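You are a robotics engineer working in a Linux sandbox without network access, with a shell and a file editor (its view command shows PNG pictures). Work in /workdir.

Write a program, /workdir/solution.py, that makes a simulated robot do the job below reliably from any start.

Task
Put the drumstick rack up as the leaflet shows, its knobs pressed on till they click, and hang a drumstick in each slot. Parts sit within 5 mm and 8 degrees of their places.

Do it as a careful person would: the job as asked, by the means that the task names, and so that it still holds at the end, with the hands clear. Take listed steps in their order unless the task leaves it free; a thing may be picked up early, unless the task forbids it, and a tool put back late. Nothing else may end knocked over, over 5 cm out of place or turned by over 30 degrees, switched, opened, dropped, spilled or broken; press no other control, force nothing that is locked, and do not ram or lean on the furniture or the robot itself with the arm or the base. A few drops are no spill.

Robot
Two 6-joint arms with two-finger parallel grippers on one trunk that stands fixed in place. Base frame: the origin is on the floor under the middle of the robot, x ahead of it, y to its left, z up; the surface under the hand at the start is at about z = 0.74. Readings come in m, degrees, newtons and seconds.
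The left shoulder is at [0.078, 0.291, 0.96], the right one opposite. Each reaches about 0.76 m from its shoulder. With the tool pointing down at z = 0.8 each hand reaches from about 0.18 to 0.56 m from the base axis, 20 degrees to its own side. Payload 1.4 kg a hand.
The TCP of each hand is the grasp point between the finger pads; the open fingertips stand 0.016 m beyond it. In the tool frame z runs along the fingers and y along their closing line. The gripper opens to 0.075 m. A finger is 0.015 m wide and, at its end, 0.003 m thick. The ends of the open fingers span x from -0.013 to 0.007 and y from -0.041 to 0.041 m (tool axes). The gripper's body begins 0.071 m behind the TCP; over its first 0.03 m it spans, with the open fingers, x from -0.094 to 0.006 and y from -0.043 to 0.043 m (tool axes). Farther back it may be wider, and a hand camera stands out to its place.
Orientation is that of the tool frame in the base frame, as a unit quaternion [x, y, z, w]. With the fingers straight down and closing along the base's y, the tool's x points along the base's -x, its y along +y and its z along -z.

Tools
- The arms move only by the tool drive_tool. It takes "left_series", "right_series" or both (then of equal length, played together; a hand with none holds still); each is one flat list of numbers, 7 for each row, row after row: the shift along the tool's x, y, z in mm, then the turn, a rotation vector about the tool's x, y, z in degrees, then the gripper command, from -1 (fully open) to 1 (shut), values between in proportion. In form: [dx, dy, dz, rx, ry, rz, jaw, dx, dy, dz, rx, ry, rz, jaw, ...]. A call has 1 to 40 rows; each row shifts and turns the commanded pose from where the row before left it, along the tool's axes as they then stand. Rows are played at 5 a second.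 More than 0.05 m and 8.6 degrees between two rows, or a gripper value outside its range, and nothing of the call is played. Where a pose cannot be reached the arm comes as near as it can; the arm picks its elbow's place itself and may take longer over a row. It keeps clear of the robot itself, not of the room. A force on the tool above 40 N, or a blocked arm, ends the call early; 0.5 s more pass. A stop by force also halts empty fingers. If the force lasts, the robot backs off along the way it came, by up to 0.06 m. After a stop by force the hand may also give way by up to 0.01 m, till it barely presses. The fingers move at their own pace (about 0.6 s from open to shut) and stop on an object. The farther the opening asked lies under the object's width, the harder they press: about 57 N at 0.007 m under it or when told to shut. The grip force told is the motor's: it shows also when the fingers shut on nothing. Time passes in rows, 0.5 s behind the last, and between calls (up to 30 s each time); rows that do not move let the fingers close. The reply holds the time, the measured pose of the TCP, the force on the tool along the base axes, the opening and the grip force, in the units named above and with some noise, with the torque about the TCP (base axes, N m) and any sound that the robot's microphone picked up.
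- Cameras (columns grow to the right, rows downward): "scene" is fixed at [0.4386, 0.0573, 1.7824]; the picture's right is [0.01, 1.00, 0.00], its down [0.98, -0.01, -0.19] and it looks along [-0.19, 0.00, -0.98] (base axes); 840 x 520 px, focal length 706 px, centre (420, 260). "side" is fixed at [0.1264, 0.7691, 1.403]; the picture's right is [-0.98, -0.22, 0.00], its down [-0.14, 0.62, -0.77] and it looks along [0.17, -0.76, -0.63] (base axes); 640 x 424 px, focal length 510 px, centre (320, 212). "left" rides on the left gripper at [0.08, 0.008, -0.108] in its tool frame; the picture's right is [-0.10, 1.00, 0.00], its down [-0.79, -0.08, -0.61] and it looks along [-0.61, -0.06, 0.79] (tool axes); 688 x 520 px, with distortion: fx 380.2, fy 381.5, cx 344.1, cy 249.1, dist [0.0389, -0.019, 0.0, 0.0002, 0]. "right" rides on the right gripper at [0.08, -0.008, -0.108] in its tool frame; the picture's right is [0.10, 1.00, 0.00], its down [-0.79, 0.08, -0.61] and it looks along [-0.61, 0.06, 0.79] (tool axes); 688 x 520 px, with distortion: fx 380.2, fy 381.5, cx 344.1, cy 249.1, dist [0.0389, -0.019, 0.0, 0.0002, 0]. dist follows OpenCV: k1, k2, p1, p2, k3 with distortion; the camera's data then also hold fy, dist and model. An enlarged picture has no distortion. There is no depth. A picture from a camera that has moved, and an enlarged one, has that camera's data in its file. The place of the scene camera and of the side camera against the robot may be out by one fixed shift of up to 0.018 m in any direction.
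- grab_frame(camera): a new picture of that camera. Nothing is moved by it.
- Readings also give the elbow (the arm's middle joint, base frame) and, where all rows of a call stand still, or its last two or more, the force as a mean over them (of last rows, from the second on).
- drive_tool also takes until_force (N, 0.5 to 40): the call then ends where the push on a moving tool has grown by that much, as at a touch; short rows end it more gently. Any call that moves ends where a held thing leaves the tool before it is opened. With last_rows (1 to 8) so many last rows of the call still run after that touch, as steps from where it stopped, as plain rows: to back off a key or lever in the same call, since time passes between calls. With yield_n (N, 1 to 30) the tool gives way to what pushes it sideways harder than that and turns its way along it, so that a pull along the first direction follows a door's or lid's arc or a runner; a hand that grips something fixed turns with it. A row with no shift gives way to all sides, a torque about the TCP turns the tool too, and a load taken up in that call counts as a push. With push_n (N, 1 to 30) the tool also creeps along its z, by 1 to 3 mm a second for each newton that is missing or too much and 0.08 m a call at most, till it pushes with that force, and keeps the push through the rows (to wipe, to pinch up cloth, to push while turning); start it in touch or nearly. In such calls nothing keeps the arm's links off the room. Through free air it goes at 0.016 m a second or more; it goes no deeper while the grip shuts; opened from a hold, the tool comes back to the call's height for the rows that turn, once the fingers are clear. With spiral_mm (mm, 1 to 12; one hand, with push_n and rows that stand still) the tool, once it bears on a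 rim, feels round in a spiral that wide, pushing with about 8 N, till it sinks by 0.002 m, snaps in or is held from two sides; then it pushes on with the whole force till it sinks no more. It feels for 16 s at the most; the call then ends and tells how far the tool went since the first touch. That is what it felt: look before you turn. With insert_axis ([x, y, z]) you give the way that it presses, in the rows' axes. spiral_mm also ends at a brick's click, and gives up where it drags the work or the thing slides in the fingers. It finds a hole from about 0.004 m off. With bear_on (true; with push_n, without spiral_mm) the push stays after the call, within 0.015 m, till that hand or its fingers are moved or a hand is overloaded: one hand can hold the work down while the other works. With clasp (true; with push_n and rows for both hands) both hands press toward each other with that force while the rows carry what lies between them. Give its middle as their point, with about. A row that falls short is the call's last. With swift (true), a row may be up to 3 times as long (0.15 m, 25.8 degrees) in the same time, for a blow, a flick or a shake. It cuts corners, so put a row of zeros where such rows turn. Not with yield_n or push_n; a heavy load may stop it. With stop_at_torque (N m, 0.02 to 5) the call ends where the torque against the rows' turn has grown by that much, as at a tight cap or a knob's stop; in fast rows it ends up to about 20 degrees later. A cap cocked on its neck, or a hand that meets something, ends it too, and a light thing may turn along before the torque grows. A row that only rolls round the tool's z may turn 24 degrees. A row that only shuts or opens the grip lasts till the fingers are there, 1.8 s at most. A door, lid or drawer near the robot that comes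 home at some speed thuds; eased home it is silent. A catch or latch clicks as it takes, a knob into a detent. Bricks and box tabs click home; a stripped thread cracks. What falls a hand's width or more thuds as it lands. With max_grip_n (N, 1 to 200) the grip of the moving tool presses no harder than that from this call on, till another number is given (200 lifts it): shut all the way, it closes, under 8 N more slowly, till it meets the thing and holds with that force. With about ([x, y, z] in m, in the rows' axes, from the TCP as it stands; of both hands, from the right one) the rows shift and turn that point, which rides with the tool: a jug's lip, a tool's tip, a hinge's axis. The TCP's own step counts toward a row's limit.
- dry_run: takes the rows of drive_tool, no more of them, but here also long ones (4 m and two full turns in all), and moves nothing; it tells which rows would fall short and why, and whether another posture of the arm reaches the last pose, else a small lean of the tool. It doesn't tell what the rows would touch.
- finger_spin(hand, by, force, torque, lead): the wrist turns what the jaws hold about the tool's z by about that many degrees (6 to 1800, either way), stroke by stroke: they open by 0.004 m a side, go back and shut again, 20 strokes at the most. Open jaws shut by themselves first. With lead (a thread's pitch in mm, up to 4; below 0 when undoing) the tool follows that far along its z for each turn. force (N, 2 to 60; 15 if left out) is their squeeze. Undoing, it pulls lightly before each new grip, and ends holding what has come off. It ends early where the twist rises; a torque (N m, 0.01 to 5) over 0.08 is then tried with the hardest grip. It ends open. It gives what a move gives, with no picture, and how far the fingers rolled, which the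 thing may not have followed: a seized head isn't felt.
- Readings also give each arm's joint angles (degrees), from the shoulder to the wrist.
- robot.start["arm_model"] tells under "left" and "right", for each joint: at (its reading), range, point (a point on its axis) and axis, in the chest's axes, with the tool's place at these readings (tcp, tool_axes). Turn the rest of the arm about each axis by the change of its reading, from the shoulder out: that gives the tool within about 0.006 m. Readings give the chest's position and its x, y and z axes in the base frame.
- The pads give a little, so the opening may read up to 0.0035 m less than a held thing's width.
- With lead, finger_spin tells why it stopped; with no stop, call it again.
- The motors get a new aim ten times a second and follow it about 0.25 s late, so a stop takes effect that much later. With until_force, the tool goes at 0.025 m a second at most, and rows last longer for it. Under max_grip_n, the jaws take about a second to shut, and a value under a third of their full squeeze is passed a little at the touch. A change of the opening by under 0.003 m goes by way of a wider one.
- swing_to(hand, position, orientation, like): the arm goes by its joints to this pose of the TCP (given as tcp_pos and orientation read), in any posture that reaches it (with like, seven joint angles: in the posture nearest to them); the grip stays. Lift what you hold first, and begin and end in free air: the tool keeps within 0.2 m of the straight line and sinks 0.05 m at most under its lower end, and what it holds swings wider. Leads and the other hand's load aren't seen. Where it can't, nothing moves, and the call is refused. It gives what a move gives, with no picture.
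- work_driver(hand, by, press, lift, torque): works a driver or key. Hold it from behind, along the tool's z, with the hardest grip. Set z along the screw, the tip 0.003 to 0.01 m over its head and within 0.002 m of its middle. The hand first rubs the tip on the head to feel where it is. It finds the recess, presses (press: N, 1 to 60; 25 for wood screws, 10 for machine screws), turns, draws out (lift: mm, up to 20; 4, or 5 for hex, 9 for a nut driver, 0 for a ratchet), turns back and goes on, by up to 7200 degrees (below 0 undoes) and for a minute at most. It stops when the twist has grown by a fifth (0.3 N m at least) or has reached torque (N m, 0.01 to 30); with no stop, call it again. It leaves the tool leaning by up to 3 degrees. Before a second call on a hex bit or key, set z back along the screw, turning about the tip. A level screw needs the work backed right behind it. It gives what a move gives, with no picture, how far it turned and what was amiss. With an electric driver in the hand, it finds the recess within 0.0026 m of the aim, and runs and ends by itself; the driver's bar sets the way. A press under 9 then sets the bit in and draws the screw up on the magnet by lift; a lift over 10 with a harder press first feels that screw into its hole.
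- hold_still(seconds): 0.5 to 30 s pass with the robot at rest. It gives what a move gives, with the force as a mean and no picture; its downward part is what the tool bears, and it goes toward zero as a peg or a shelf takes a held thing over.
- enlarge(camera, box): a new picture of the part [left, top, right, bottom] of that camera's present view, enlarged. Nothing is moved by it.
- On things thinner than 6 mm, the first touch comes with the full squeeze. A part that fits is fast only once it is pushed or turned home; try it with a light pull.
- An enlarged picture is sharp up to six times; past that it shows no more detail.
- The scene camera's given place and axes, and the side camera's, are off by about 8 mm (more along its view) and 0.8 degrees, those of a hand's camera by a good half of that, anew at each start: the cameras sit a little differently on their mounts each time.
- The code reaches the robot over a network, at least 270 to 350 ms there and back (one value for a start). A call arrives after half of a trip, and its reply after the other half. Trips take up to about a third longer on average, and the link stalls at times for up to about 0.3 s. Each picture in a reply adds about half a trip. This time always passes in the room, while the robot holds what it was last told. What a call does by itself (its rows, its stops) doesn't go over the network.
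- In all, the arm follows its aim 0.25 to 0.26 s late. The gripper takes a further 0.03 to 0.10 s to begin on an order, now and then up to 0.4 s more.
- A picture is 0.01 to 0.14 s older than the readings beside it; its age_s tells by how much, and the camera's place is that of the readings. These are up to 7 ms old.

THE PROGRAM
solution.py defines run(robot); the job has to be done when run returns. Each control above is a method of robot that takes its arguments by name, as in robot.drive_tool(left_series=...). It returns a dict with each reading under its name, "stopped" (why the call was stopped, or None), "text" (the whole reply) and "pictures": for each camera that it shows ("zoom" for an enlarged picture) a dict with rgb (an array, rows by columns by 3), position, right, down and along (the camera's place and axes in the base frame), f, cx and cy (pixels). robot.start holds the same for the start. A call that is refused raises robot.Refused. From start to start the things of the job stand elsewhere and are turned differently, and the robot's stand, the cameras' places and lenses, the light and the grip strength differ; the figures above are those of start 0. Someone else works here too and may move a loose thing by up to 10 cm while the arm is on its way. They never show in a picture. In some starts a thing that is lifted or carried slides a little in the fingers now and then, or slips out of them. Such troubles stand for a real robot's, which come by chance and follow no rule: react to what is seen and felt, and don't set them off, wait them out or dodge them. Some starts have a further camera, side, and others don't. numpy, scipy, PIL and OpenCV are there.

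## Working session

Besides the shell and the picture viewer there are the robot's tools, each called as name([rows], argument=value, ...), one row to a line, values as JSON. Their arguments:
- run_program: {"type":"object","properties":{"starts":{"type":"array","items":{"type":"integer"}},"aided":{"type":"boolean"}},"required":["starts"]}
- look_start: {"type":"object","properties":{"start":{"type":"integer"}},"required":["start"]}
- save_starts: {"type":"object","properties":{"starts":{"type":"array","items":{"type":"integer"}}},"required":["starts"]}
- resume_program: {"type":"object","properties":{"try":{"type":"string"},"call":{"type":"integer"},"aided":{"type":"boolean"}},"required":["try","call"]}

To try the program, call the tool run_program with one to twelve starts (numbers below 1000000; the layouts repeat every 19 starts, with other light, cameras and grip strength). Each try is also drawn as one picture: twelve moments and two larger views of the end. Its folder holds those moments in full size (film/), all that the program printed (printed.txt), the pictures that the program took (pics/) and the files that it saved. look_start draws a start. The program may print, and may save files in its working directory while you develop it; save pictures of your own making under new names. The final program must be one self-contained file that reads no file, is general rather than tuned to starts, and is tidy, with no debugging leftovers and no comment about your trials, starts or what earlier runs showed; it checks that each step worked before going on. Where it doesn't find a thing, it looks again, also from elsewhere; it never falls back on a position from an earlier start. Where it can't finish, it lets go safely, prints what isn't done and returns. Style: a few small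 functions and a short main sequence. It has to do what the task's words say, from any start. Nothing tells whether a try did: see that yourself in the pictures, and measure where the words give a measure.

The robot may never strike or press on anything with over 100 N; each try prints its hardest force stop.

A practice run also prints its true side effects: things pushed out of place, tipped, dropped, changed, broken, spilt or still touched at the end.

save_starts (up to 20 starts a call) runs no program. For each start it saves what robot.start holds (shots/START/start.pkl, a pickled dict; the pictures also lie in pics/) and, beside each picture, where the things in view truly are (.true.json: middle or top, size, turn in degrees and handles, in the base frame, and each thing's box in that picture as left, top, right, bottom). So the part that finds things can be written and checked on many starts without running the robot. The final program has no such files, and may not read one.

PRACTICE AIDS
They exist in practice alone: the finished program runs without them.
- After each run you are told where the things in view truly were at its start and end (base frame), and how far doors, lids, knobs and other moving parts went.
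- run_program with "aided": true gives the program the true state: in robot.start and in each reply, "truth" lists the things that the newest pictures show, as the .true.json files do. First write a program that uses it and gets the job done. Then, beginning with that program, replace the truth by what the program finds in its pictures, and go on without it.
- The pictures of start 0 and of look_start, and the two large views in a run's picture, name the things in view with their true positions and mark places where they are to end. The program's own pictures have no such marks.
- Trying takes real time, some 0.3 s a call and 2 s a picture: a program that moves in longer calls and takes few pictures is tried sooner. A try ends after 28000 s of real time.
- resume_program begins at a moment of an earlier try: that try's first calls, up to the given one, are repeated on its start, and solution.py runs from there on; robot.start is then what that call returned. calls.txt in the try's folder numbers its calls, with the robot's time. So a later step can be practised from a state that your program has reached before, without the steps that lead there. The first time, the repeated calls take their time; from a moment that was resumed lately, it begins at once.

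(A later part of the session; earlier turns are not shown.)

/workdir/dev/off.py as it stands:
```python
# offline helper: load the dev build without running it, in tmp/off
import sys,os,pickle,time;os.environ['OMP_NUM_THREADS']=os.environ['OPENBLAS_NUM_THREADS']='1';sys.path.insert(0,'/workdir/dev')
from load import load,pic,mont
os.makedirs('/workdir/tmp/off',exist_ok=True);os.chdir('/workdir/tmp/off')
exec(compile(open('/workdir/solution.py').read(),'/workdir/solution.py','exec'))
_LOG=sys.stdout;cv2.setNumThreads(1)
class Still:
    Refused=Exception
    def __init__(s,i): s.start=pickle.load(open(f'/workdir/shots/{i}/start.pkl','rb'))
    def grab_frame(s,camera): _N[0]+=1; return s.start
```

```bash
cd /workdir; cat src/60_find.py src/65_watch.py
```

```text
# ---------------------------------------------------------------- the rack

# How a part goes on the rack: the height of its seat over the underside of what bears it; its way
# to the seat; the points where it enters and how well these must be known; how closely it sits.
Fitting = collections.namedtuple("Fitting", "height way mouths tolerance doubt")
PIN_LENGTH = POST_LENGTH - POST_SHOULDER
FITTINGS = {
    "post": Fitting(SOCKET_FLOOR, np.outer((54, 39, 32.5, 24, 9), Z), [(0, 0, SOCKET_TOP - SOCKET_FLOOR)],
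                    0.6, (0.3, 0.3, 0.3, 0.3, 0.3, 0)),
    "bar": Fitting(SOCKET_FLOOR + POST_SHOULDER, np.outer((50, 31, 23.5, 13, 1), Z),
                   [(0, y, PIN_LENGTH) for y in POST_Y], 0.7, (1.2, 1.2, 0.4, 0.15, 0.5, 0.4)),
    "knob": Fitting(POST_SHOULDER + BAR_THICK, np.outer((36, 20, 13.5, 4), Z), [(0, 0, PIN_LENGTH - BAR_THICK)],
                    0.6, (0.7, 0.7, 1.2, 0.5, 0.5, 0)),
    "drumstick": Fitting(BAR_THICK + 6, [(-64, 0, 12), (-44, 0, 7), (-32, 0, 7), (-12, 0, 7), (1, 0, 4)],
                         [(-10, 0, 0)], 1.0, (3, 1.5, 0.7, 1.5, 2.5, 3)),
}
SPINS = {"post": range(0, 360, 5), "bar": [0], "knob": range(0, 360, 10), "drumstick": [0, 180]}


class Seat(collections.namedtuple("Seat", "name kind y below", defaults=[None])):
    """A place on the rack for a thing of one kind, y along the pan or the thing in the seat below."""

    def base(self, cell):
        return self.below.occupant(cell) if self.below else next(iter(cell.all("pan")), None)

    def pose(self, cell):
        return self.base(cell).pose @ shift([0, self.y, FITTINGS[self.kind].height])

    def ways(self, cell):
        way = self.pose(cell) @ [shift(place) for place in FITTINGS[self.kind].way]
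        return [way @ turn(Z * spin) for spin in SPINS[self.kind]]

    def misfit(self, cell, thing, offset=0):
        """How far a thing is from the seat, at the points where it enters."""
        points = np.array(FITTINGS[self.kind].mouths) * Y
        return norm(apply(inv(self.pose(cell)) @ thing.pose, points) - points - offset, axis=1).max()

    def occupant(self, cell):
        things = cell.rack if self.base(cell) else []
        return next((t for t in things if t.kind == self.kind and self.misfit(cell, t) < 26), None)

    def done(self, cell):
        thing = self.occupant(cell)
        return thing and self.misfit(cell, thing) < 4.5 and (thing in cell.fitted or self.kind != "knob")


POSTS = [Seat(f"{side} post", "post", y) for side, y in zip(SIDE, POST_Y)]
BAR = Seat("bar", "bar", 0)
KNOBS = [Seat(f"{side} knob", "knob", 0, post) for side, post in zip(SIDE, POSTS)]
SLOTS = [Seat(f"drumstick {k} from the right", "drumstick", y, BAR) for k, y in enumerate(SLOT_Y, 1)]
SEATS = [*POSTS, BAR, *KNOBS, *SLOTS]


# ---------------------------------------------------------------- finding things

COUNTS = {"board": 1, "pan": 1, "tray": 1, "bar": 1, "post": 2, "knob": 2, "drumstick": 5}
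LANDMARKS = ("board", "bar", "pan", "tray")
# For each kind: the ways it can rest on the board, each with the headings to try.
RESTS = {
    "board": [(np.eye(4), range(-21, 22, 3))],
    "pan": [(np.eye(4), range(-40, 41, 4))],
    "tray": [(np.eye(4), range(-40, 41, 5))],
    "bar": [(shift(Z * 6), range(0, 360, 4))],
    "post": [(frame(Z * 12, X, Y) @ shift(-Z * 80), range(0, 360, 5))],
    "knob": [(np.eye(4), [0]), (frame(Z * 11, X, Y) @ shift(-Z * 10), range(0, 360, 20)),
             (frame(Z * KNOB_HEIGHT, -Z, Y), [0])],
    "drumstick": [(frame(Z * 21, X - 0.07 * Z, Y) @ shift(Z * 54), range(0, 360, 8))],
}
LYING_DOUBT = {**dict.fromkeys(LANDMARKS, (8, 8, 0.2, 0.03, 0.03, 3)), "bar": (6, 6, 6, 2, 4, 3),
               "post": (6, 6, 7, 3, 3, 3), "knob": (5, 5, 1.5, 0.5, 0.5, 10), "drumstick": (6, 6, 4, 4, 4, 5)}
GRIP_DOUBT = (2, 0.4, 2, 1, 5, 1)
FLIPS = {"post": frame(Z * POST_LENGTH, -Z, Y), "knob": frame(Z * KNOB_HEIGHT, -Z, Y)}
# Where a hand looks, to its side of the board's middle; from how far; its yaw, pitch and roll.
VIEWPOINTS = ((200, 430, 5, 12, 0), (60, 330, 45, 35, 10), (220, 300, -35, 3, 0), (100, 270, 10, 25, 45))


def leeway(cell, thing):
    """What moves when a thing strays from where it is thought to be, and about how far."""
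    if thing in cell.loads:
        return thing.parent, 2.5 * np.array(GRIP_DOUBT)
    if thing.parent is cell.level:
        return thing, np.array(LYING_DOUBT[thing.kind])
    return thing, 2.5 * np.array(FITTINGS[thing.kind].doubt)


def follow(cell, thing, views, flip=np.eye(4), gain=0.12):
    """Notes it, and says so, if the views show a thing clearly better some way off or flipped."""
    shade(views, cell.limbs + [other for other in cell.things if other is not thing])
    mover, doubt = leeway(cell, thing)
    before, near = mover.state, align(views, [thing], 0 * doubt, mover)
    mover.state = before @ flip
    far = align(views, [thing], doubt, mover)
    log("strayed?", thing.kind, round(near, 2), round(far, 2), twist_between(before, mover.state), "YES" * bool(far > max(near + gain, 0.5)))
    if not (strayed := far > max(near + gain, 0.5)):
        mover.state = before
    else:
        cell.belief.track(mover, doubt / 2)
        cell.belief.fit(views, [thing])
    return strayed


def expect(cell, *things):
    if cell.belief.match(*things, benefit=1) < 0.36:
        raise Setback(f"the {things[0].kind} is not where it should be")


def confirm(cell, thing, *views):
    """Studies the views; it is a setback if they show that the thing is not about where it was."""
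    cell.study(*views)
    follow(cell, thing, views)
    if thing.kind in FLIPS and thing.parent is cell.level and follow(cell, thing, views, FLIPS[thing.kind], 0.07):
        raise Setback(f"the {thing.kind} lies the other way round")
    expect(cell, thing)


def lookalikes(cell, kind):
    """The known edges, seen from above, that could be taken for a thing of this kind."""
    return cKDTree(cloud_tree(cell.things * (kind == "post")).data[:, :2])


def candidates(cell, views, kind, margin):
    """Likely poses of a loose thing, up to margin beside the board, each with a handicap."""
    corners = np.array([(0, -800), (760, 800)]) if kind == "board" or not cell.all("board") else cell.board.cloud()[:, :2]
    area = corners.min(0) - margin, corners.max(0) + margin
    for rank, (rest, yaws) in enumerate(RESTS[kind]):
        spots = spot(views, kind, shift(Z * cell.level.point()) @ rest, yaws, area, lookalikes(cell, kind))[:COUNTS[kind] + 3]
        for pose, score in spots:
            yield pose, 0.15 * (rank > 0) + (spots[0][1] - score) * (kind in LANDMARKS)
            if kind == "post":
                yield pose @ FLIPS[kind], 0


def sightings(cell, views, kind, margin):
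    """Things of a kind that the views may show, loose or on the rack: their match, body and seat."""
    taken = lookalikes(cell, kind)
    for pose, handicap in candidates(cell, views, kind, margin):
        thing = Body(kind, pose)
        match = align(views, [thing], LYING_DOUBT[kind])
        yield match - handicap - np.mean(taken.query(thing.cloud()[:, :2])[0] < 8) / 2, thing, None
    for seat in SEATS:
        if seat.kind == kind and seat.base(cell):
            thing = Body(kind, seat.pose(cell))
            yield align(views, [thing], 2.5 * np.array(FITTINGS[kind].doubt)) - 0.05, thing, seat


def search_kind(cell, views, kind, margin):
    """Decides anew where the things of a kind are; what is known has a head start, most of all on the rack."""
    known = [thing for thing in cell.all(kind) if thing not in cell.loads]
    cell.things = [thing for thing in cell.things if thing not in known]
    shade(views, cell.things)
    found = [(align(views, [thing], np.zeros(6), benefit=1) + (0.1 if thing.parent is cell.level else 0.25), thing, None)
             for thing in known]
    found += sightings(cell, views, kind, margin)
    found = [(match - 0.04 * len(cell.missed(thing)), thing, seat) for match, thing, seat in found]
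    log(kind, [(round(float(m), 2), *t.point().round().astype(int).tolist(), "K" * (t in known) + "S" * bool(s)) for m, t, s in sorted(found, key=lambda entry: -entry[0])][:2*COUNTS[kind]+3])
    for match, thing, seat in sorted(found, key=lambda entry: -entry[0]):
        apart = all(norm(thing.middle() - other.middle()) > 18 for other in cell.all(kind))
        if match > 0.55 and apart and len(cell.all(kind)) < COUNTS[kind]:
            cell.things.append(thing)
            if seat:
                cell.put(thing, cell.pan, FITTINGS[kind].doubt)
            elif thing not in known:
                cell.lay(thing)
    if kind in ("board", "pan") and not cell.all(kind):
        cell.things += known
    for thing in (thing for thing in cell.things if thing.parent in known):
        thing.parent = cell.pan


def search(cell, views, kinds, margin=10):
    """Looks for the things of these kinds in frozen views, up to margin beside the board."""
    for view in views:
        view.shade(cell.things)
        align([view], [t for t in cell.things if t not in cell.loads], (4, 4, 4, 0.5, 0.5, 0.5), view.camera)
    for kind in kinds:
        search_kind(cell, views, kind, margin)


def overview(cell, number):
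    """Frozen views of the board from one of the pairs of viewpoints, by the hands that are free."""
    aside, distance, yaw, pitch, roll = VIEWPOINTS[number]
    views = []
    for arm in (arm for arm in cell.arms if not arm.load):
        s = SIDE[arm.hand]
        room = Room(cell, arm).carry(FULL_OPENING)
        tools = (arm.looking(cell.board.point(x, -s * aside), distance, s * yaw, pitch, s * roll) for x in range(0, 90, 15))
        for tool in itertools.islice((tool for tool in tools if room.gap_at(tool) > 2 * SAFE_GAP), 1):
            arm.jaw = FULL_OPENING
            travel(cell, arm, tool)
            views += snapshots(cell, arm.camera)
    return views


def snapshots(cell, *cameras):
    """Studies a wide view from each camera; returns those, frozen, whose camera's place is known."""
    views = [cell.picture(camera) for camera in cameras]
    for view in views:
        cell.study(view, least=0.5, guesses=12)
    return [view.frozen(cell.limbs) for view in views
            if any(np.trace(cell.belief.between(view.camera, thing, thing.point())) < 200 for thing in cell.things)]


def survey(cell):
    """Finds the things, and learns the arms' errors by looking at them in several postures."""
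    for arm in cell.arms:
        glide(cell, arm, parked(arm), pace=0.7)
    views = [cell.picture(cell.scene).frozen(cell.limbs)]
    cell.things += [Body("board", pose) for pose, _ in candidates(cell, views, "board", 0)][:1]
    for kind in ("bar", "pan"):
        search_kind(cell, views, kind, 50)
    cell.things = cell.all("bar") + cell.all("pan")
    views = snapshots(cell, *cell.wide)
    search(cell, views[1:] or views, LANDMARKS)
    search(cell, views + overview(cell, 0), COUNTS)
    for number in range(1, len(VIEWPOINTS)):
        overview(cell, number)
    cell.fixtures = [Body(thing.kind + " holder", thing.pose) for thing in cell.all("post") + cell.all("bar")]


def look_again(cell):
    """Takes stock of all things, from more places and farther around while any is missing."""
    for arm in sorted(cell.arms, key=lambda arm: bool(arm.load)):
        travel(cell, arm, parked(arm))
    views = snapshots(cell, cell.scene)
    for number in range(len(VIEWPOINTS)):
        views += overview(cell, number)
        search(cell, views, COUNTS, margin=10 + 70 * number)
        if len(cell.things) == sum(COUNTS.values()):
            break


# ---------------------------------------------------------------- looking closely

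def watch(cell, arm, target, doubt, weights, sweep):
    """Takes a hand's camera to where a look at the target will shrink this doubt the most, if it can.

    It keeps out of the way of the other arm, which is going to shift by the offsets in sweep.
    """
    room, other = Room(cell, arm).carry(FULL_OPENING), cell.other(arm)
    room.other = cKDTree(np.vstack([room.other.data + offset for offset in sweep]))
    screens = cloud_tree(body for body in [other, *other.links, cell.pedestal, *cell.things]
                         if norm(body.cloud() - target, axis=1).min() > 22)
    options = []
    for view in itertools.product((200, 260, 340, 430), range(-135, 136, 15), range(5, 70, 15), [0], (-0.5, 0, 0.5)):
        tool = arm.looking(target, *view)
        if (q := arm.joints(tool)) is not None and joint_room(q) > 3:
            sight = apply(tool, arm.camera.state[:3, 3]) - target
            left = inv(inv(doubt) + (np.eye(3) - np.outer(unit(sight), unit(sight))) * (1000 / norm(sight)) ** 2)
            options.append((np.sqrt(np.diag(left) @ weights) + norm((q - arm.q) * LEVERS) / 8000, q, tool, sight))
    usable = (tool for _, q, tool, sight in sorted(options, key=lambda option: option[0])
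              if (screens.query(np.linspace(target, target + sight, 50))[0] > np.linspace(4, 25, 50)).all()
              and room.gap(q) > 18)
    for tool in itertools.islice(usable, 0, 60, 3):
        if route(room, tool, 150):
            arm.jaw = FULL_OPENING
            log("watch", arm.hand, "from", apply(tool, arm.camera.state[:3, 3]) - target)
            travel(cell, arm, tool)
            return True
    return False


def sight_in(cell, arm, thing, base, targets, tolerances, sweep=(0,)):
    """Looks from several sides till the thing's place at these points of the base is known that well."""
    weights = 1 / np.square(tolerances)
    for _ in range(3):
        doubts = [(point, cell.belief.between(thing, base, point)) for point in targets]
        point, doubt = max(doubts, key=lambda entry: np.diag(entry[1]) @ weights)
        log("doubt", thing.kind, np.sqrt(np.diag(doubt)))
        if np.diag(doubt) @ weights < 1 or not watch(cell, arm, point, doubt, weights / weights.max(), sweep):
            break
        around = point + 10 * Z + 40 * np.r_[np.eye(3), -np.eye(3)]
        confirm(cell, thing, cell.picture(arm.camera), cell.picture(arm.camera, around))
        expect(cell, *cell.rack)
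```

```bash
cd /workdir; cat src/70_handle.py src/80_build.py
```

```text
# ---------------------------------------------------------------- picking up and putting down

# The place on the thing and its width there, how much wider the fingers open, the hand's turn
# relative to the thing as it lies, how far toward the fingertips the place lies, and, if the
# thing is to swing down in a light grip as it is lifted, the hand's pitch when it hangs.
Grasp = collections.namedtuple("Grasp", "place width spare yaw pitch depth hang", defaults=[0])
Choice = collections.namedtuple("Choice", "ease arm thing grasp", defaults=[0, None, None, None])

PITCHES = (-38, -30, -24, -20, -17, -14, -11, -8, -5, 0, 6, 12, 20, 28, 37, 46)
GRASP_RANGES = {
    "post": [(np.outer((80, 90, 70, 99, 60), Z), [12], [16], (0, 180), PITCHES, (8.5, 12.5))],
    "bar": [([(-11, 26.5, 4.5), (-11, -26.5, 4.5)], [35], [13], (0, 180), PITCHES, (8, 13.5)),
            ([(0, 26.5, 4.5), (0, -26.5, 4.5)], [48], [13], (90, -90), PITCHES, (9, 13.5))],
    "knob": [([Z * 11], [22], [14], range(0, 360, 15), PITCHES, [9])],
    "drumstick": [([Z], [24], [9], (0, 180), PITCHES, [8], (15, 25, 35))],
}
LIFT, HOIST = shift(Z * 45), shift(Z * 145)
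LIGHT_GRIP, FULL_GRIP = 4, 200
# How far off its way a thing may lean, and how it is tilted when it is put down.
LEANS = {"drumstick": (0, 7, -7, 14, -14)}
LANDINGS = {"drumstick": shift(-Z * 90) @ turn(-Y * 35) @ shift(Z * 90)}


def upright(thing):
    return abs(thing.axis[2]) > 0.7


def liking(grasp):
    return (1 - abs(grasp.pitch) / 200) * (1 - grasp.hang / 400) * 8 / grasp.depth


def grasps(thing):
    """The grasps that suit a thing as it lies, the best liked first."""
    options = [Grasp(*values) for ranges in GRASP_RANGES[thing.kind] for values in itertools.product(*ranges)]
    options = [g._replace(hang=0) for g in options] if upright(thing) else [g for g in options if g.yaw % 180 == 0]
    return sorted(options, key=liking, reverse=True)


def grasp_pose(thing, grasp):
    _, across, up = thing.pose[:3, :3].T
    if not upright(thing):
        across, up = np.cross(Z, up), Z - up[2] * up * (not grasp.hang)
    return (frame(thing.point(*grasp.place), up * np.sign(up[2]), across)
            @ tool_pose(0, grasp.yaw, grasp.pitch) @ shift(-Z * grasp.depth))


def lifted(thing, grasp):
    """The tool's pose once the thing has been picked up, and that pose as seen from the thing."""
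    if not grasp.hang:
        return LIFT @ grasp_pose(thing, grasp), inv(thing.pose) @ grasp_pose(thing, grasp)
    return (HOIST @ grasp_pose(thing, grasp._replace(pitch=grasp.hang)),
            tool_pose(grasp.place, 0, grasp.hang) @ shift(-Z * grasp.depth))


def ease(room, tools, least):
    """How comfortably the tool can take all these poses; zero if no more than the least asked."""
    postures, worst = [], 14
    for tool in tools:
        postures.append(room.arm.joints(tool))
        if postures[-1] is None or (worst := min(worst, joint_room(postures[-1]))) <= least:
            return 0
    for q in postures[::-1]:
        if (worst := min(worst, 3 * room.gap(q))) <= least:
            return 0
    return worst


def best_way(room, ways, hold, least=0):
    """The easiest of some ways of the held thing, with its ease; the fingers open level and leave upward."""
    best = 0, None
    for way in (way for way in ways if abs(way[-1, 2] @ hold[:, 1]) < 0.3):
        best = max(best, (ease(room, [*way, LIFT @ way[-1]] @ hold, max(best[0], least)), way), key=lambda e: e[0])
    return best


def choose_grasp(cell, things, ways, least=1.5):
    """The easiest choice for picking one of the things up and taking it along one of the ways."""
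    best = Choice()
    for thing, arm in itertools.product(things, cell.arms):
        room, missed = Room(cell, arm, [thing], alone=True), cell.missed(thing)
        for grasp in grasps(thing):
            tool, (raised, hold) = grasp_pose(thing, grasp), lifted(thing, grasp)
            luck = np.prod([0.5 if (old.yaw, old.depth) == (grasp.yaw, grasp.depth) else 0.8 for old in missed])
            needed = max(best.ease / luck, least) / liking(grasp)
            room.carry(grasp.width + (-4 if grasp.hang else grasp.spare))
            if picking := ease(room, [raised, LIFT @ tool, tool], needed):
                if placing := best_way(room, ways, hold, needed)[0]:
                    best = Choice(min(picking, placing) * liking(grasp) * luck, arm, thing, grasp)
    log("grasp", best[0], best[1] and (best[1].hand, best[2].kind, best[2].point()), best[3] and tuple(best[3]))
    return best


def check_load(cell, arm, *cameras):
    """Looks at the held thing, which may have slid in the fingers."""
    confirm(cell, arm.load, *(cell.picture(camera) for camera in (arm.camera, *cameras)))


def take_hold(cell, arm, thing, grasp):
    """Grips a thing, looking at it on the way in."""
    cell.misses.append((thing.middle(), grasp))
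    arm.jaw, arm.grasp = grasp.width + grasp.spare, grasp
    approach(cell, arm, [LIFT @ grasp_pose(thing, grasp), grasp_pose(thing, grasp), lifted(thing, grasp)[0]])
    for height, within in ((27, 5), (0, 1)):
        confirm(cell, thing, cell.picture(arm.camera))
        if Room(cell, arm, [thing]).gap_at(grasp_pose(thing, grasp)) < -4:
            raise Setback(f"the {thing.kind} has got out of the hand's reach")
        settle(cell, arm, shift(Z * height) @ grasp_pose(thing, grasp), within)
    log("at grasp", twist_between(arm.pose, grasp_pose(thing, grasp)), arm.force)
    set_jaw(cell, arm, 0, max_grip_n=LIGHT_GRIP if grasp.hang else FULL_GRIP)
    log("opening", arm.opening, arm.force)
    if not -5 < arm.opening - grasp.width < 2.5:
        raise Setback(f"the fingers missed the {thing.kind}")
    cell.misses.pop()
    arm.load = thing
    cell.put(arm.grip, arm, GRIP_DOUBT, arm.pose @ shift(Z * grasp.depth))
    cell.put(thing, arm.grip, np.zeros(6), arm.pose @ inv(lifted(thing, grasp)[1]))


def pick(cell, arm, thing, grasp):
    rise = inv(grasp_pose(thing, grasp)) @ lifted(thing, grasp)[0]
    take_hold(cell, arm, thing, grasp)
    glide(cell, arm, arm.pose @ rise, pace=0.2, wait=3)
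    if grasp.hang:
        set_jaw(cell, arm, 0, max_grip_n=FULL_GRIP)
    check_load(cell, arm)


def holding(arm, pose):
    """The tool's pose at which the held thing has this pose."""
    return pose @ inv(arm.load.pose) @ arm.pose


def way_for_load(cell, arm, ways):
    """The easiest of the ways for the thing as it is held, or None."""
    room, hold = Room(cell, arm, alone=True).carry(arm.grasp.width + arm.grasp.spare), holding(arm, np.eye(4))
    found = (best_way(room, ways @ turn(Y * lean), hold)[1] for lean in LEANS.get(arm.load.kind, [0]))
    return next((way for way in found if way is not None), None)


def carry_to(cell, arm, ways):
    """Brings the held thing to the beginning of one of the ways, and returns that way."""
    for _ in range(3):
        if (way := way_for_load(cell, arm, ways)) is None:
            raise Setback(f"the {arm.load.kind} cannot be brought to its place in this grip")
        approach(cell, arm, holding(arm, way))
        cell.belief.track(arm.grip, GRIP_DOUBT)
        before = arm.grip.state
        check_load(cell, arm)
        if norm(twist_between(before, arm.grip.state)) < 5:
            break
    return way


def let_go(cell, arm):
    arm.load = None
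    set_jaw(cell, arm, arm.grasp.width + arm.grasp.spare)
    glide(cell, arm, LIFT @ arm.pose, pace=0.2)


def free_places(cell, thing, near):
    """Poses in which a thing could rest clear of all else, those near a point first."""
    kind, places = thing.kind, []
    others = cKDTree(cloud_tree(t for t in [*cell.things, *cell.fixtures, cell.pedestal] if t is not thing).data[:, :2])
    spots = apply(cell.board.pose, list(itertools.product(range(-100, 101, 25), range(-375, 376, 30), [0])))
    spots = spots[(np.abs(apply(inv(cell.pan.pose), spots)[:, :2]) > (60, 172)).any(1)]
    for (rest, yaws), point in itertools.product(RESTS[kind][:2], spots):
        for yaw in range(0, 360, 45) if len(yaws) > 1 else yaws:
            cloud = Body(kind, pose := shift(point) @ turn(Z * yaw) @ rest).cloud()
            if others.query(cloud[::7, :2], distance_upper_bound=25)[0].min() > 25:
                places.append(shift(Z * (point[2] - cloud[:, 2].min())) @ pose)
    jitter = np.random.default_rng(0)
    return sorted(places, key=lambda pose: norm(pose[:3, 3] - near) - 300 * pose[2, 2] + jitter.normal(0, 50))


def ways_down(kind, place):
    way = np.array([LIFT @ place, shift(Z * 2) @ place]) @ LANDINGS.get(kind, np.eye(4))
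    return [way @ turn(Z * spin) for spin in SPINS[kind]]


def put_down(cell, arm, places):
    thing = arm.load
    way = carry_to(cell, arm, [way for place in places for way in ways_down(thing.kind, place)])
    with contextlib.suppress(Setback):
        settle(cell, arm, holding(arm, way[-1]), 2)
    cell.lay(thing)
    let_go(cell, arm)


def relay(cell, thing, ways):
    """Moves a thing to where it is easily picked up for these ways; tells whether that was possible."""
    cell.things.remove(thing)
    for place in free_places(cell, thing, ways[0][0][:3, 3] * (0.7, 0.3, 1))[:40]:
        choice = choose_grasp(cell, [thing], ways_down(thing.kind, place), 3)
        if choice.arm and choose_grasp(cell, [Body(thing.kind, place)], ways, 4).arm:
            cell.things.append(thing)
            pick(cell, *choice[1:])
            put_down(cell, choice.arm, [place])
            return True
    cell.things.append(thing)
    return False


def fetch(cell, kind, ways):
    """Picks up a loose thing of this kind, so that it can go along one of the ways; returns the arm."""
    if not cell.loose(kind):
        raise Setback(f"no loose {kind} is to be seen")
    for thing in cell.loose(kind):
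        sight_in(cell, cell.left if thing.middle()[1] > 0 else cell.right, thing, cell.board, [thing.middle()], (9, 9, 1.5))
    choice = choose_grasp(cell, cell.loose(kind), ways)
    thing = choice.thing or cell.loose(kind)[0]
    if choice.ease < 4 * 0.5 ** len(cell.missed(thing)) and relay(cell, thing, ways):
        choice = choose_grasp(cell, cell.loose(kind), ways)
    if not choice.arm:
        raise Setback(f"no {kind} can be reached")
    pick(cell, *choice[1:])
    return choice.arm


# ---------------------------------------------------------------- putting the rack up

def line_up(cell, arm, seat):
    """Carries the held thing to the mouth of its seat; returns the rest of its way, seen from there."""
    fitting, origin, helper = FITTINGS[seat.kind], seat.pose(cell), cell.other(arm)
    way = inv(origin) @ carry_to(cell, arm, seat.ways(cell))
    sweep = apply(origin, way[:, :3, 3]) - apply(origin, way[0, :3, 3])
    look = functools.partial(sight_in, cell, helper, arm.load, seat.base(cell), apply(origin, fitting.mouths), sweep=sweep)
    look(fitting.tolerance * np.r_[1.1, 1.1, 2])
    guide(cell, arm, seat, way[1], 1.5)
    check_load(cell, arm, helper.camera)
    look((1.5, 1.5, 3))
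    guide(cell, arm, seat, way[2], 1.3 * fitting.tolerance)
    return way


def guide(cell, arm, seat, pose, within):
    """Feels the held thing's way to a pose as seen from its seat."""
    points = apply(inv(holding(arm, np.eye(4))), np.array(FITTINGS[seat.kind].mouths) * Y)
    try: #DEV
     settle(cell, arm, holding(arm, seat.pose(cell) @ pose), within, points)
    finally: log("guide", pose[:3, 3], twist_between(seat.pose(cell) @ pose, arm.load.pose), "F", arm.force) #DEV


def press_home(cell, arm):
    """Presses the held knob down till it clicks, or else as hard as is safe, and eases off again."""
    for _ in range(6):
        if cell.sounds or arm.force[2] > 25:
            break
        glide(cell, arm, shift(-Z * 3.5) @ arm.pose, pace=0.05, wait=2)
        log("press", arm.force)
    if arm.force[2] > 8:
        glide(cell, arm, shift(Z * arm.force[2] / 4) @ arm.pose, pace=0.1)


def put_in(cell, arm, seat, way):
    """Moves the held thing into its seat; if it does not go in, it is drawn back."""
    cell.sounds.clear()
    try:
        for pose in way[3:]:
            guide(cell, arm, seat, pose, 2)
        if seat.kind == "knob":
            press_home(cell, arm)
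        check_load(cell, arm, cell.other(arm).camera)
        expect(cell, *cell.rack)
        log("misfit", seat.misfit(cell, arm.load, way[-1][:3, 3]), seat.misfit(cell, arm.load), cell.belief.match(*cell.rack, benefit=1))
        if seat.misfit(cell, arm.load, way[-1][:3, 3]) > 8:
            raise Setback(f"the {seat.name} did not go into its place")
        if seat.kind == "knob" and not cell.sounds and seat.misfit(cell, arm.load) > 1.8:
            raise Setback(f"the {seat.name} did not click")
    except Setback:
        for pose in way[2::-1] if arm.opening > 3 else []:
            guide(cell, arm, seat, pose, 4)
        raise


def release(cell, arm, seat):
    """Lets go of the thing in its seat, and looks whether it stays there."""
    thing = arm.load
    for part in cell.rack[1:]:
        cell.belief.fade(part, 0.8, FITTINGS[part.kind].doubt)
    cell.put(thing, cell.pan, FITTINGS[seat.kind].doubt, seat.pose(cell))
    cell.fitted.add(thing)
    let_go(cell, arm)
    confirm(cell, thing, *(cell.picture(each.camera) for each in cell.arms))
    log("INSTALLED", seat.name, seat.misfit(cell, thing), twist_between(seat.pose(cell), thing.pose))


def install(cell, seat):
    """Brings a thing to its seat, or sets one right that is nearly there."""
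    arm = next((arm for arm in cell.arms if arm.load), None)
    if not arm and seat.occupant(cell):
        choice = choose_grasp(cell, [seat.occupant(cell)], [way[-1:] for way in seat.ways(cell)], 0)
        if not (arm := choice.arm):
            raise Setback(f"the {seat.name} cannot be set right")
        take_hold(cell, *choice[1:])
        way = inv(seat.pose(cell)) @ min(seat.ways(cell), key=lambda way: norm(way[-1] - arm.load.pose))
        way[3:] = way[-1]
    else:
        arm = arm or fetch(cell, seat.kind, seat.ways(cell))
        way = line_up(cell, arm, seat)
    put_in(cell, arm, seat, way)
    release(cell, arm, seat)


def back_off(cell):
    """Notes what has slipped away, opens fingers that hold nothing, and lifts the hands clear."""
    for arm in cell.arms:
        if arm.load and arm.opening < 3:
            cell.things.remove(arm.load)
            arm.load = None
        if not arm.load and not arm.jaw:
            set_jaw(cell, arm, min(arm.opening + arm.grasp.spare, FULL_OPENING))
        if Room(cell, arm).gap(arm.q) < SAFE_GAP:
            glide(cell, arm, LIFT @ arm.pose, pace=0.2, until_force=15)


def empty_hands(cell):
    for arm in (arm for arm in cell.arms if arm.load):
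        put_down(cell, arm, free_places(cell, arm.load, arm.point())[:150])


def open_seats(cell):
    return [seat for seat in SEATS if not seat.done(cell)]


def recover(cell, afresh):
    """Gets the hands clear, looks at everything anew, and puts down what cannot go on as it is held."""
    back_off(cell)
    for arm in cell.arms:
        cell.belief.fade(arm, 0.99, ARM_DOUBT)
    look_again(cell)
    for arm, seat in itertools.product((arm for arm in cell.arms if arm.load), open_seats(cell)[:1]):
        if afresh or seat.kind != arm.load.kind or way_for_load(cell, arm, seat.ways(cell)) is None:
            empty_hands(cell)


def assemble(cell):
    """Works through the seats in the leaflet's order, looking anew after each setback and at the end."""
    setbacks, unsure = collections.Counter(), False
    while unsure or open_seats(cell):
        seat = next(iter(open_seats(cell)), None)
        try:
            if unsure:
                recover(cell, afresh=setbacks[seat] % 4 == 3)
            else:
                save(cell) #DEV
                install(cell, seat)
            unsure = not unsure and not open_seats(cell)
        except (Setback, cell.robot.Refused) as setback:
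            print("Setback:", setback)
            log("SETBACK", setback)
            setbacks[seat], unsure = setbacks[seat] + 1, True
            if setbacks[seat] > 4:
                return


def withdraw(cell):
    """Leaves the hands empty and clear."""
    for step in (back_off, empty_hands):
        with contextlib.suppress(Setback):
            step(cell)
    for arm in cell.arms:
        with contextlib.suppress(Setback):
            if arm.load:
                drop = arm.load.cloud()[:, 2].min() - cell.level.point()[2]
                glide(cell, arm, shift(-Z * drop) @ arm.pose, until_force=8)
                cell.lay(arm.load)
                let_go(cell, arm)
            travel(cell, arm, parked(arm))


def run(robot):
    cell = restore(robot) #DEV
    if not cell: #DEV
     cell = Cell(robot)
     survey(cell)
    assemble(cell)
    withdraw(cell)
    for seat in open_seats(cell):
        print(f"Not done: the {seat.name}")
```

```bash
cd /workdir; cat dev/rec.py dev/mock.py dev/sub.py
```

```text
import pickle as _pickle, time as _time, traceback as _tb, cv2 as _cv2
_LOG=open('log.txt','w',buffering=1); _REC=open('rec.pkl','wb'); _N=[0,0.0]
np.set_printoptions(precision=2,suppress=True,linewidth=170)
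_TRUTH={}
_MID={'post':(80,'rack post'),'bar':(4.5,'slotted bar'),'knob':(10,'post knob'),'drumstick':(-53.6,'chicken drumstick'),'pan':(17,'drip pan')}
def log(*a): print('[%d %.0fs]'%tuple(_N),*a,file=_LOG)
def note(kind,**k): _pickle.dump((kind,_N[0],k,None),_REC); _REC.flush()
def _pack(r):
    r=dict(r); r['pictures']={c:{**p,'rgb':_cv2.imencode('.jpg',p['rgb'][...,::-1],[_cv2.IMWRITE_JPEG_QUALITY,98,_cv2.IMWRITE_JPEG_SAMPLING_FACTOR,_cv2.IMWRITE_JPEG_SAMPLING_FACTOR_444])[1]} for c,p in r.get('pictures',{}).items()}
    return r
class _Rec:
    def __init__(s,robot):
        s._r=robot; s.start=robot.start; s.Refused=robot.Refused; s.spent={}
        _pickle.dump(('start',0,{},_pack(robot.start)),_REC)
    def __getattr__(s,name):
        def call(**k):
            t=_time.time(); _N[0]+=1
            r=getattr(s._r,name)(**k)
            a=s.spent.setdefault(name,[0,0]); a[0]+=1; a[1]=round(a[1]+_time.time()-t,1)
            _N[1]=r.get('time_s',_N[1])
            _pickle.dump((name,_N[0],k,_pack(r)),_REC); _REC.flush()
            extra={a:b for a,b in r.items() if not a.startswith(('left_','right_','chest','left joints','right joints')) and a not in('text','time_s','pictures','truth') and b}
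            if r.get('truth'): _TRUTH[_N[0]]=r['truth']
            if extra: log('   reply',name,extra)
            return r
        return call
def _overlay(view,bodies):
    im=np.clip(view.rgb,0,255).astype('u1')
    for b in bodies:
        for s in b.solids:
            if not s.colour: continue
            P,px,n,d=view.contour(b,s)
            if not len(P): continue
            hit=Outline(view,b,s,np.eye(6),np.zeros((6,6))).pull(0)[2]>.5
            for p,h in zip(px,hit): _cv2.circle(im,tuple(np.int32(p*16)),14,(0,255,0) if h else (0,0,255),-1,_cv2.LINE_AA,4)
    return im
_study=Cell.study; _picture=Cell.picture
def _pic(c,*a,**k):
    v=_picture(c,*a,**k); v.n=_N[0]; return v
def _st(c,*views,**k):
    before={b:b.pose for b in c.arms+c.things}; t=_time.time()
    r=_study(c,*views,**k)
    for v in views:
        im=_overlay(v,c.things+[c.pedestal]); _cv2.putText(im,str(getattr(v,'n',0)),(4,22),0,.8,(255,0,255),2)
        _cv2.imwrite('v%03d.jpg'%getattr(v,'n',0),im[...,::-1])
    log('  study',[v.camera.kind for v in views],' '.join('%s:%.2f'%(b.kind[:4],c.belief.match(b)) for b in c.things if c.belief.match(b)>0),
        ' '.join('%s%s'%(a.hand[0].upper(),(a.point()-before[a][:3,3]).round(1).tolist()) for a in c.arms),'%.1fs'%(_time.time()-t))
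    T=[t for v in views for t in _TRUTH.get(getattr(v,'n',0),[])];o=[]
    for b in c.things:
        if b.kind in _MID and c.belief.match(b)>0:
            E=[(b.point(0,0,_MID[b.kind][0])-np.array(t['centre'])*1000,t) for t in T if t['name']==_MID[b.kind][1]]
            if E:
                e,t=min(E,key=lambda e:norm(e[0]))
                if 2.5<norm(e)<30 or b.parent.kind=='grip': o.append('%s%s'%(b.kind[:4],e.round(1).tolist())+(' yaw %s tilt %s (est %.0f)'%(t['yaw'],t.get('tilt'),angle(b.axis,Z)) if b.parent is not c.level else ''))
    for a in c.arms:
        if a.load: o.append('GRIP %s'%twist_between(shift(Z*a.grasp.depth),a.grip.state).round(1).tolist())
    if o: log('     err',*o)
    return r
Cell.study=_st; Cell.picture=_pic
_run=run
def run(robot):
    r=_Rec(robot); t=_time.time()
    try: _run(r)
    except Exception: log(_tb.format_exc()); print("EXC",_tb.format_exc().splitlines()[-1])
    finally: log('real %.0f s'%(_time.time()-t),r.spent,'cpu %.0f'%_time.process_time())
def save(cell):
    """dev: store the cell so that resume_program can go on from this call"""
    cell.drive(cell.left,STILL)
    bodies=[];ids={}
    def enc(v):
        if isinstance(v,(Body,Belief,View)):
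            if id(v) not in ids:
                ids[id(v)]=len(bodies);bodies.append(None);i=ids[id(v)]
                bodies[i]=(type(v).__name__,{k:enc(x) for k,x in v.__dict__.items() if k not in('solids','hits','rgb','depths','backdrop')})
            return ('@',ids[id(v)])
        if isinstance(v,set): return ('S',[enc(x) for x in v])
        if isinstance(v,list): return ('L',[enc(x) for x in v])
        if isinstance(v,dict): return ('D',[(enc(k),enc(x)) for k,x in v.items()])
        if isinstance(v,Grasp): return ('G',tuple(v))
        return ('V',v)
    top={k:enc(v) for k,v in cell.__dict__.items() if k!='robot'};top['misses']=('V',[])
    _pickle.dump((top,bodies),open('cell_%d.pkl'%round(_N[1]*10),'wb'));log('SAVED call',_N[0])
def restore(robot):
    import glob
    f=sorted(glob.glob('/workdir/runs/*/cell_%d.pkl'%round(robot.start['time_s']*10)))
    if not f: return None
    top,bodies=_pickle.load(open(f[-1],'rb'));objs=[object.__new__(globals()[n]) for n,_ in bodies]
    def dec(e):
        t,v=e
        return objs[v] if t=='@' else {dec(x) for x in v} if t=='S' else Grasp(*v) if t=='G' else [dec(x) for x in v] if t=='L' else {dec(k):dec(x) for k,x in v} if t=='D' else v
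    for o,(n,d) in zip(objs,bodies):
        o.__dict__.update({k:dec(v) for k,v in d.items()})
        if isinstance(o,Body): o.solids=SHAPES.get(o.kind,[])
    cell=object.__new__(Cell);cell.__dict__.update({k:dec(v) for k,v in top.items()});cell.robot=robot
    for a in cell.arms: a.read(robot.start)
    log('restored',f[-1]);return cell
# kinematic mock robot with a crude renderer: python dev/mock.py LAYOUT... ; env DROP=n,n (grasp numbers that get dropped), MOVE=n
import os;os.environ['OMP_NUM_THREADS']=os.environ['OPENBLAS_NUM_THREADS']='1'
exec(open('/workdir/dev/off.py').read());cv2.setNumThreads(1)
COL={'yellow':(200,170,50),'steel':(165,165,170),'chrome':(165,165,170),'red':(190,60,60),'black':(35,35,35),'bore':(40,40,40),'slate':(60,60,64),'skin':(205,150,125),None:(45,45,48)}
class Mock:
    class Refused(Exception): pass
    def __init__(s,i):
        import json
        s.rng=np.random.default_rng(i);s.s0=pickle.load(open(f'/workdir/shots/{i}/start.pkl','rb'));s.t=0;s.grasps=0
        s.drop=[int(x) for x in os.environ.get('DROP','').split(',') if x]
        th={}
        for c in ('scene','side','left','right'):
            for t in json.load(open(f'/workdir/shots/{i}/pics/000_{c}.true.json'))['things']: th[t['name'],tuple(t['centre'])]=t
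        b=np.array([t['centre'] for t in th.values() if 'board' in t['name']][0])*1000;b[2]=754
        s.things=[Body('board',shift(b)),Body('pan',shift(b+[50,-20,0])),Body('tray',shift(b+[0,290,0])),Body('bar',shift(b+[-95,-20,8]))]+[Body('post',frame(b+[-30,y,16],X,Y)) for y in(-250,-315)]
        K=[np.array(t['centre'])*1000-10*Z for t in th.values() if 'knob' in t['name']]+[b+[-100,-390,0]]
        s.things+=[Body('knob',shift(k)) for k in K[:2]]
        s.things+=[Body('drumstick',shift(b+[x,y,0])@turn(Z*a)@RESTS['drumstick'][0][0]) for x,y,a in((-97,309,-87),(-46,271,86),(2,309,-88),(44,271,95),(98,309,-92))]
        s.arms={h:Arm(h,s.s0) for h in SIDE}
        for a in s.arms.values():
            a.step(a.state,s.rng.normal(0,.8,30)*ARM_DOUBT);a.camera.state=nudged(a.told_mount,s.rng.normal(0,1,6)*[3,3,3,.3,.3,.3])
        s.scene=Body('scene',nudged(told_pose(s.s0['pictures']['scene']),s.rng.normal(0,1,6)*[9,9,9,.5,.5,.5]))
        s.start={**s.reply(),'pictures':{c:s.shot(c) for c in('scene','left','right')}}
    def reply(s,**k):
        r={'stopped':None,'text':'','time_s':s.t}
        for h,a in s.arms.items(): r.update({h+'_tcp_pos':a.reading[:3,3]/1000,h+'_orientation':Rotation.from_matrix(a.reading[:3,:3]).as_quat(),h+'_opening':a.opening/1000,h+'_wrist_force':[0,0,0],h+'_grip_force':0})
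        return {**r,**k}
    def shot(s,c,box=None):
        s.t+=1.2;p={k:v for k,v in s.s0['pictures'][c].items() if k not in('dist','fy')};H,W=p['rgb'].shape[:2]
        if c in s.arms: T=s.arms[c].reading@s.arms[c].told_mount;p.update(position=T[:3,3]/1000,down=T[:3,1],along=T[:3,2])
        if box: k=W/(box[2]-box[0]);p.update(f=p['f']*k,cx=(p['cx']-box[0])*k,cy=(p['cy']-box[1])*k)
        v=View(p,s.arms[c].camera if c in s.arms else s.scene);im=np.full((2*H,2*W,3),205,'u1');F=[];Ci=inv(v.camera.pose)
        def add(P,col,z=None):
            L=apply(Ci,P)
            if L[:,2].max()<25: return
            if L[:,2].min()<25:
                Q=[]
                for a,b in zip(L,np.roll(L,-1,0)):
                    if a[2]>=25: Q.append(a)
                    if (a[2]>=25)!=(b[2]>=25): Q.append(a+(b-a)*(25-a[2])/(b[2]-a[2]))
                L=np.array(Q)
            F.append((z or L[:,2].mean(),np.int32(np.clip(((v.centre+v.f*L[:,:2]/L[:,2:])*2+.5),-3e4,3e4)*16),col))
        for n,b in enumerate(s.things+[Body('pedestal')]+[x for a in s.arms.values() for x in(a,*a.links)]):
            T=b.pose;eye=apply(inv(T),v.camera.point())
            for so in b.solids:
                fr=so.facing(eye)>0;flat=not so.hides and so.colour!='bore'
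                for P in apply(T,so.quads[fr[1:-1]]): add(P,tuple(c*(.75 if b.kind in('pan','post') else .9) for c in COL[so.colour]),1e5-n if flat else None)
                for P in apply(T,so.a[[0,-1]][fr[[0,-1],0]]): add(P,COL[so.colour],1e5-n if flat else apply(Ci,P)[:,2].mean()-5 if so.colour=='bore' else None)
        for z,P,col in sorted(F,key=lambda f:-f[0]): cv2.fillPoly(im,[P],col,8,4)
        p['rgb']=cv2.resize(im,(W,H),interpolation=cv2.INTER_AREA);return p
    def grab_frame(s,camera): return {'pictures':{camera:s.shot(camera)}}
    def enlarge(s,camera,box): return {'pictures':{'zoom':s.shot(camera,box)}}
    def rest(s,t):
        H={'post':4,'bar':144,'knob':153,'drumstick':159}
        for k,y in [(e.kind,e.y+(e.below.y if e.below else 0)) for e in SEATS]:
            p=s.things[1].point(0,y,H[k])
            if k==t.kind and norm(t.point()-p)<14: t.state=frame(p,Z,t.pose[:3,1])
    def fall(s,t):
        rests=RESTS[t.kind];p=t.middle();p[2]=754;b=s.things[0].point();t.parent=None
        for k in range(300):
            t.state=shift(p+np.r_[s.rng.normal(0,20+k/2,2),0])@turn(Z*s.rng.uniform(-180,180)*(.08 if t.kind=='bar' else 1))@rests[s.rng.integers(len(rests))][0]
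            t.state=shift(Z*(754-t.cloud()[:,2].min()))@t.state
            if cloud_tree([o for o in s.things if o is not t]).query(t.cloud())[0].min()>8 and (abs(t.cloud()-b)[:,:2]<[150,440]).all(): break
        log('MOCK fell',t.kind,t.point()-b,t.axis)
    def drive_tool(s,**k):
        out={}
        for h,a in s.arms.items():
            if h+'_series' not in k: continue
            R=np.reshape(k[h+'_series'],(-1,7));assert 0<len(R)<=40 and norm(R[:,:3],axis=1).max()<50 and norm(R[:,3:6],axis=1).max()<8.6 and abs(R[:,6]).max()<=1
            s.t+=.8+.2*len(R);o=s.arms['left' if h=='right' else 'right'];tree=cloud_tree([t for t in s.things if t is not a.load]+[o,*o.links]);worst=99
            for n,r in enumerate(R):
                a.stand(a.reading@nudged(np.eye(4),r[:6]))
                if joint_room(a.q)<-2: log('MOCK joint limit',h,a.q)
                want=37.5*(1-r[6])
                if a.load and want>a.opening: a.load.state=a.load.pose;a.load.parent=None;log('MOCK released',a.load.kind,apply(inv(s.things[1].pose),a.load.point()),a.load.axis);s.rest(a.load);a.load=None
                if not a.load:
                    for t in s.things[3:]:
                        L=apply(inv(a.pose),t.cloud());L=L[(L[:,0]<7)&(L[:,0]>-22+L[:,2])&(L[:,2]<16)&(L[:,2]>-30)&(abs(L[:,1])<a.opening/2)]
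                        if len(L) and np.ptp(L[:,1])>want:
                            t.state=shift(-Y*(L[:,1].max()+L[:,1].min())/2)@inv(a.pose)@t.pose;t.parent=a;a.load=t;want=np.ptp(L[:,1])-1;s.grasps+=1;break
                    a.opening=want;a.solids=gripper_solids(round(want))
                s.light=k.get('max_grip_n',0)==4 if 'max_grip_n' in k else getattr(s,'light',0)
                if s.light and a.load and a.load.point()[2]>880: a.load.state=inv(a.pose)@frame(a.load.point(),Z,a.load.pose[:3,1])
                worst=min(worst,tree.query(a.cloud(),distance_upper_bound=20)[0].min(),a.cloud()[:,2].min()-752)
                if a.load and s.grasps in s.drop and n>6: s.fall(a.load);a.load=None;a.opening=0;a.solids=gripper_solids(0);out['stopped']='dropped';break
            if worst<2: log('MOCK near miss',h,round(worst,1))
            if a.load and a.load.kind=='knob' and 140<apply(inv(s.things[1].pose),a.load.point())[2]<154: out['heard']='snap'
        return s.reply(**out)
if __name__=='__main__':
    for i in sys.argv[1:]:
        os.system('rm -f v*.jpg');_N[:]=0,0;_LOG=open(f'log{i}.txt','w',buffering=1);m=Mock(int(i));run(m)
        print(i,'calls',_N[0],'sim s',round(m.t),[(t.kind[:4],*apply(inv(m.things[1].pose),t.point()).round().astype(int).tolist()) for t in m.things[3:]])
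def sub(p,*pairs):
    import glob
    p=glob.glob('/workdir/src/'+p+'*')[0] if p[0].isdigit() else '/workdir/'+p;s=open(p).read()
    for a,b in zip(pairs[::2],pairs[1::2]):
        if isinstance(a,tuple):
            i=s.index(a[0]);j=s.index(a[1],i+1) if a[1] else len(s);s=s[:i]+b+s[j:]
        else:
            assert s.count(a)==1,(p,s.count(a),a);s=s.replace(a,b)
    open(p,'w').write(s)
```

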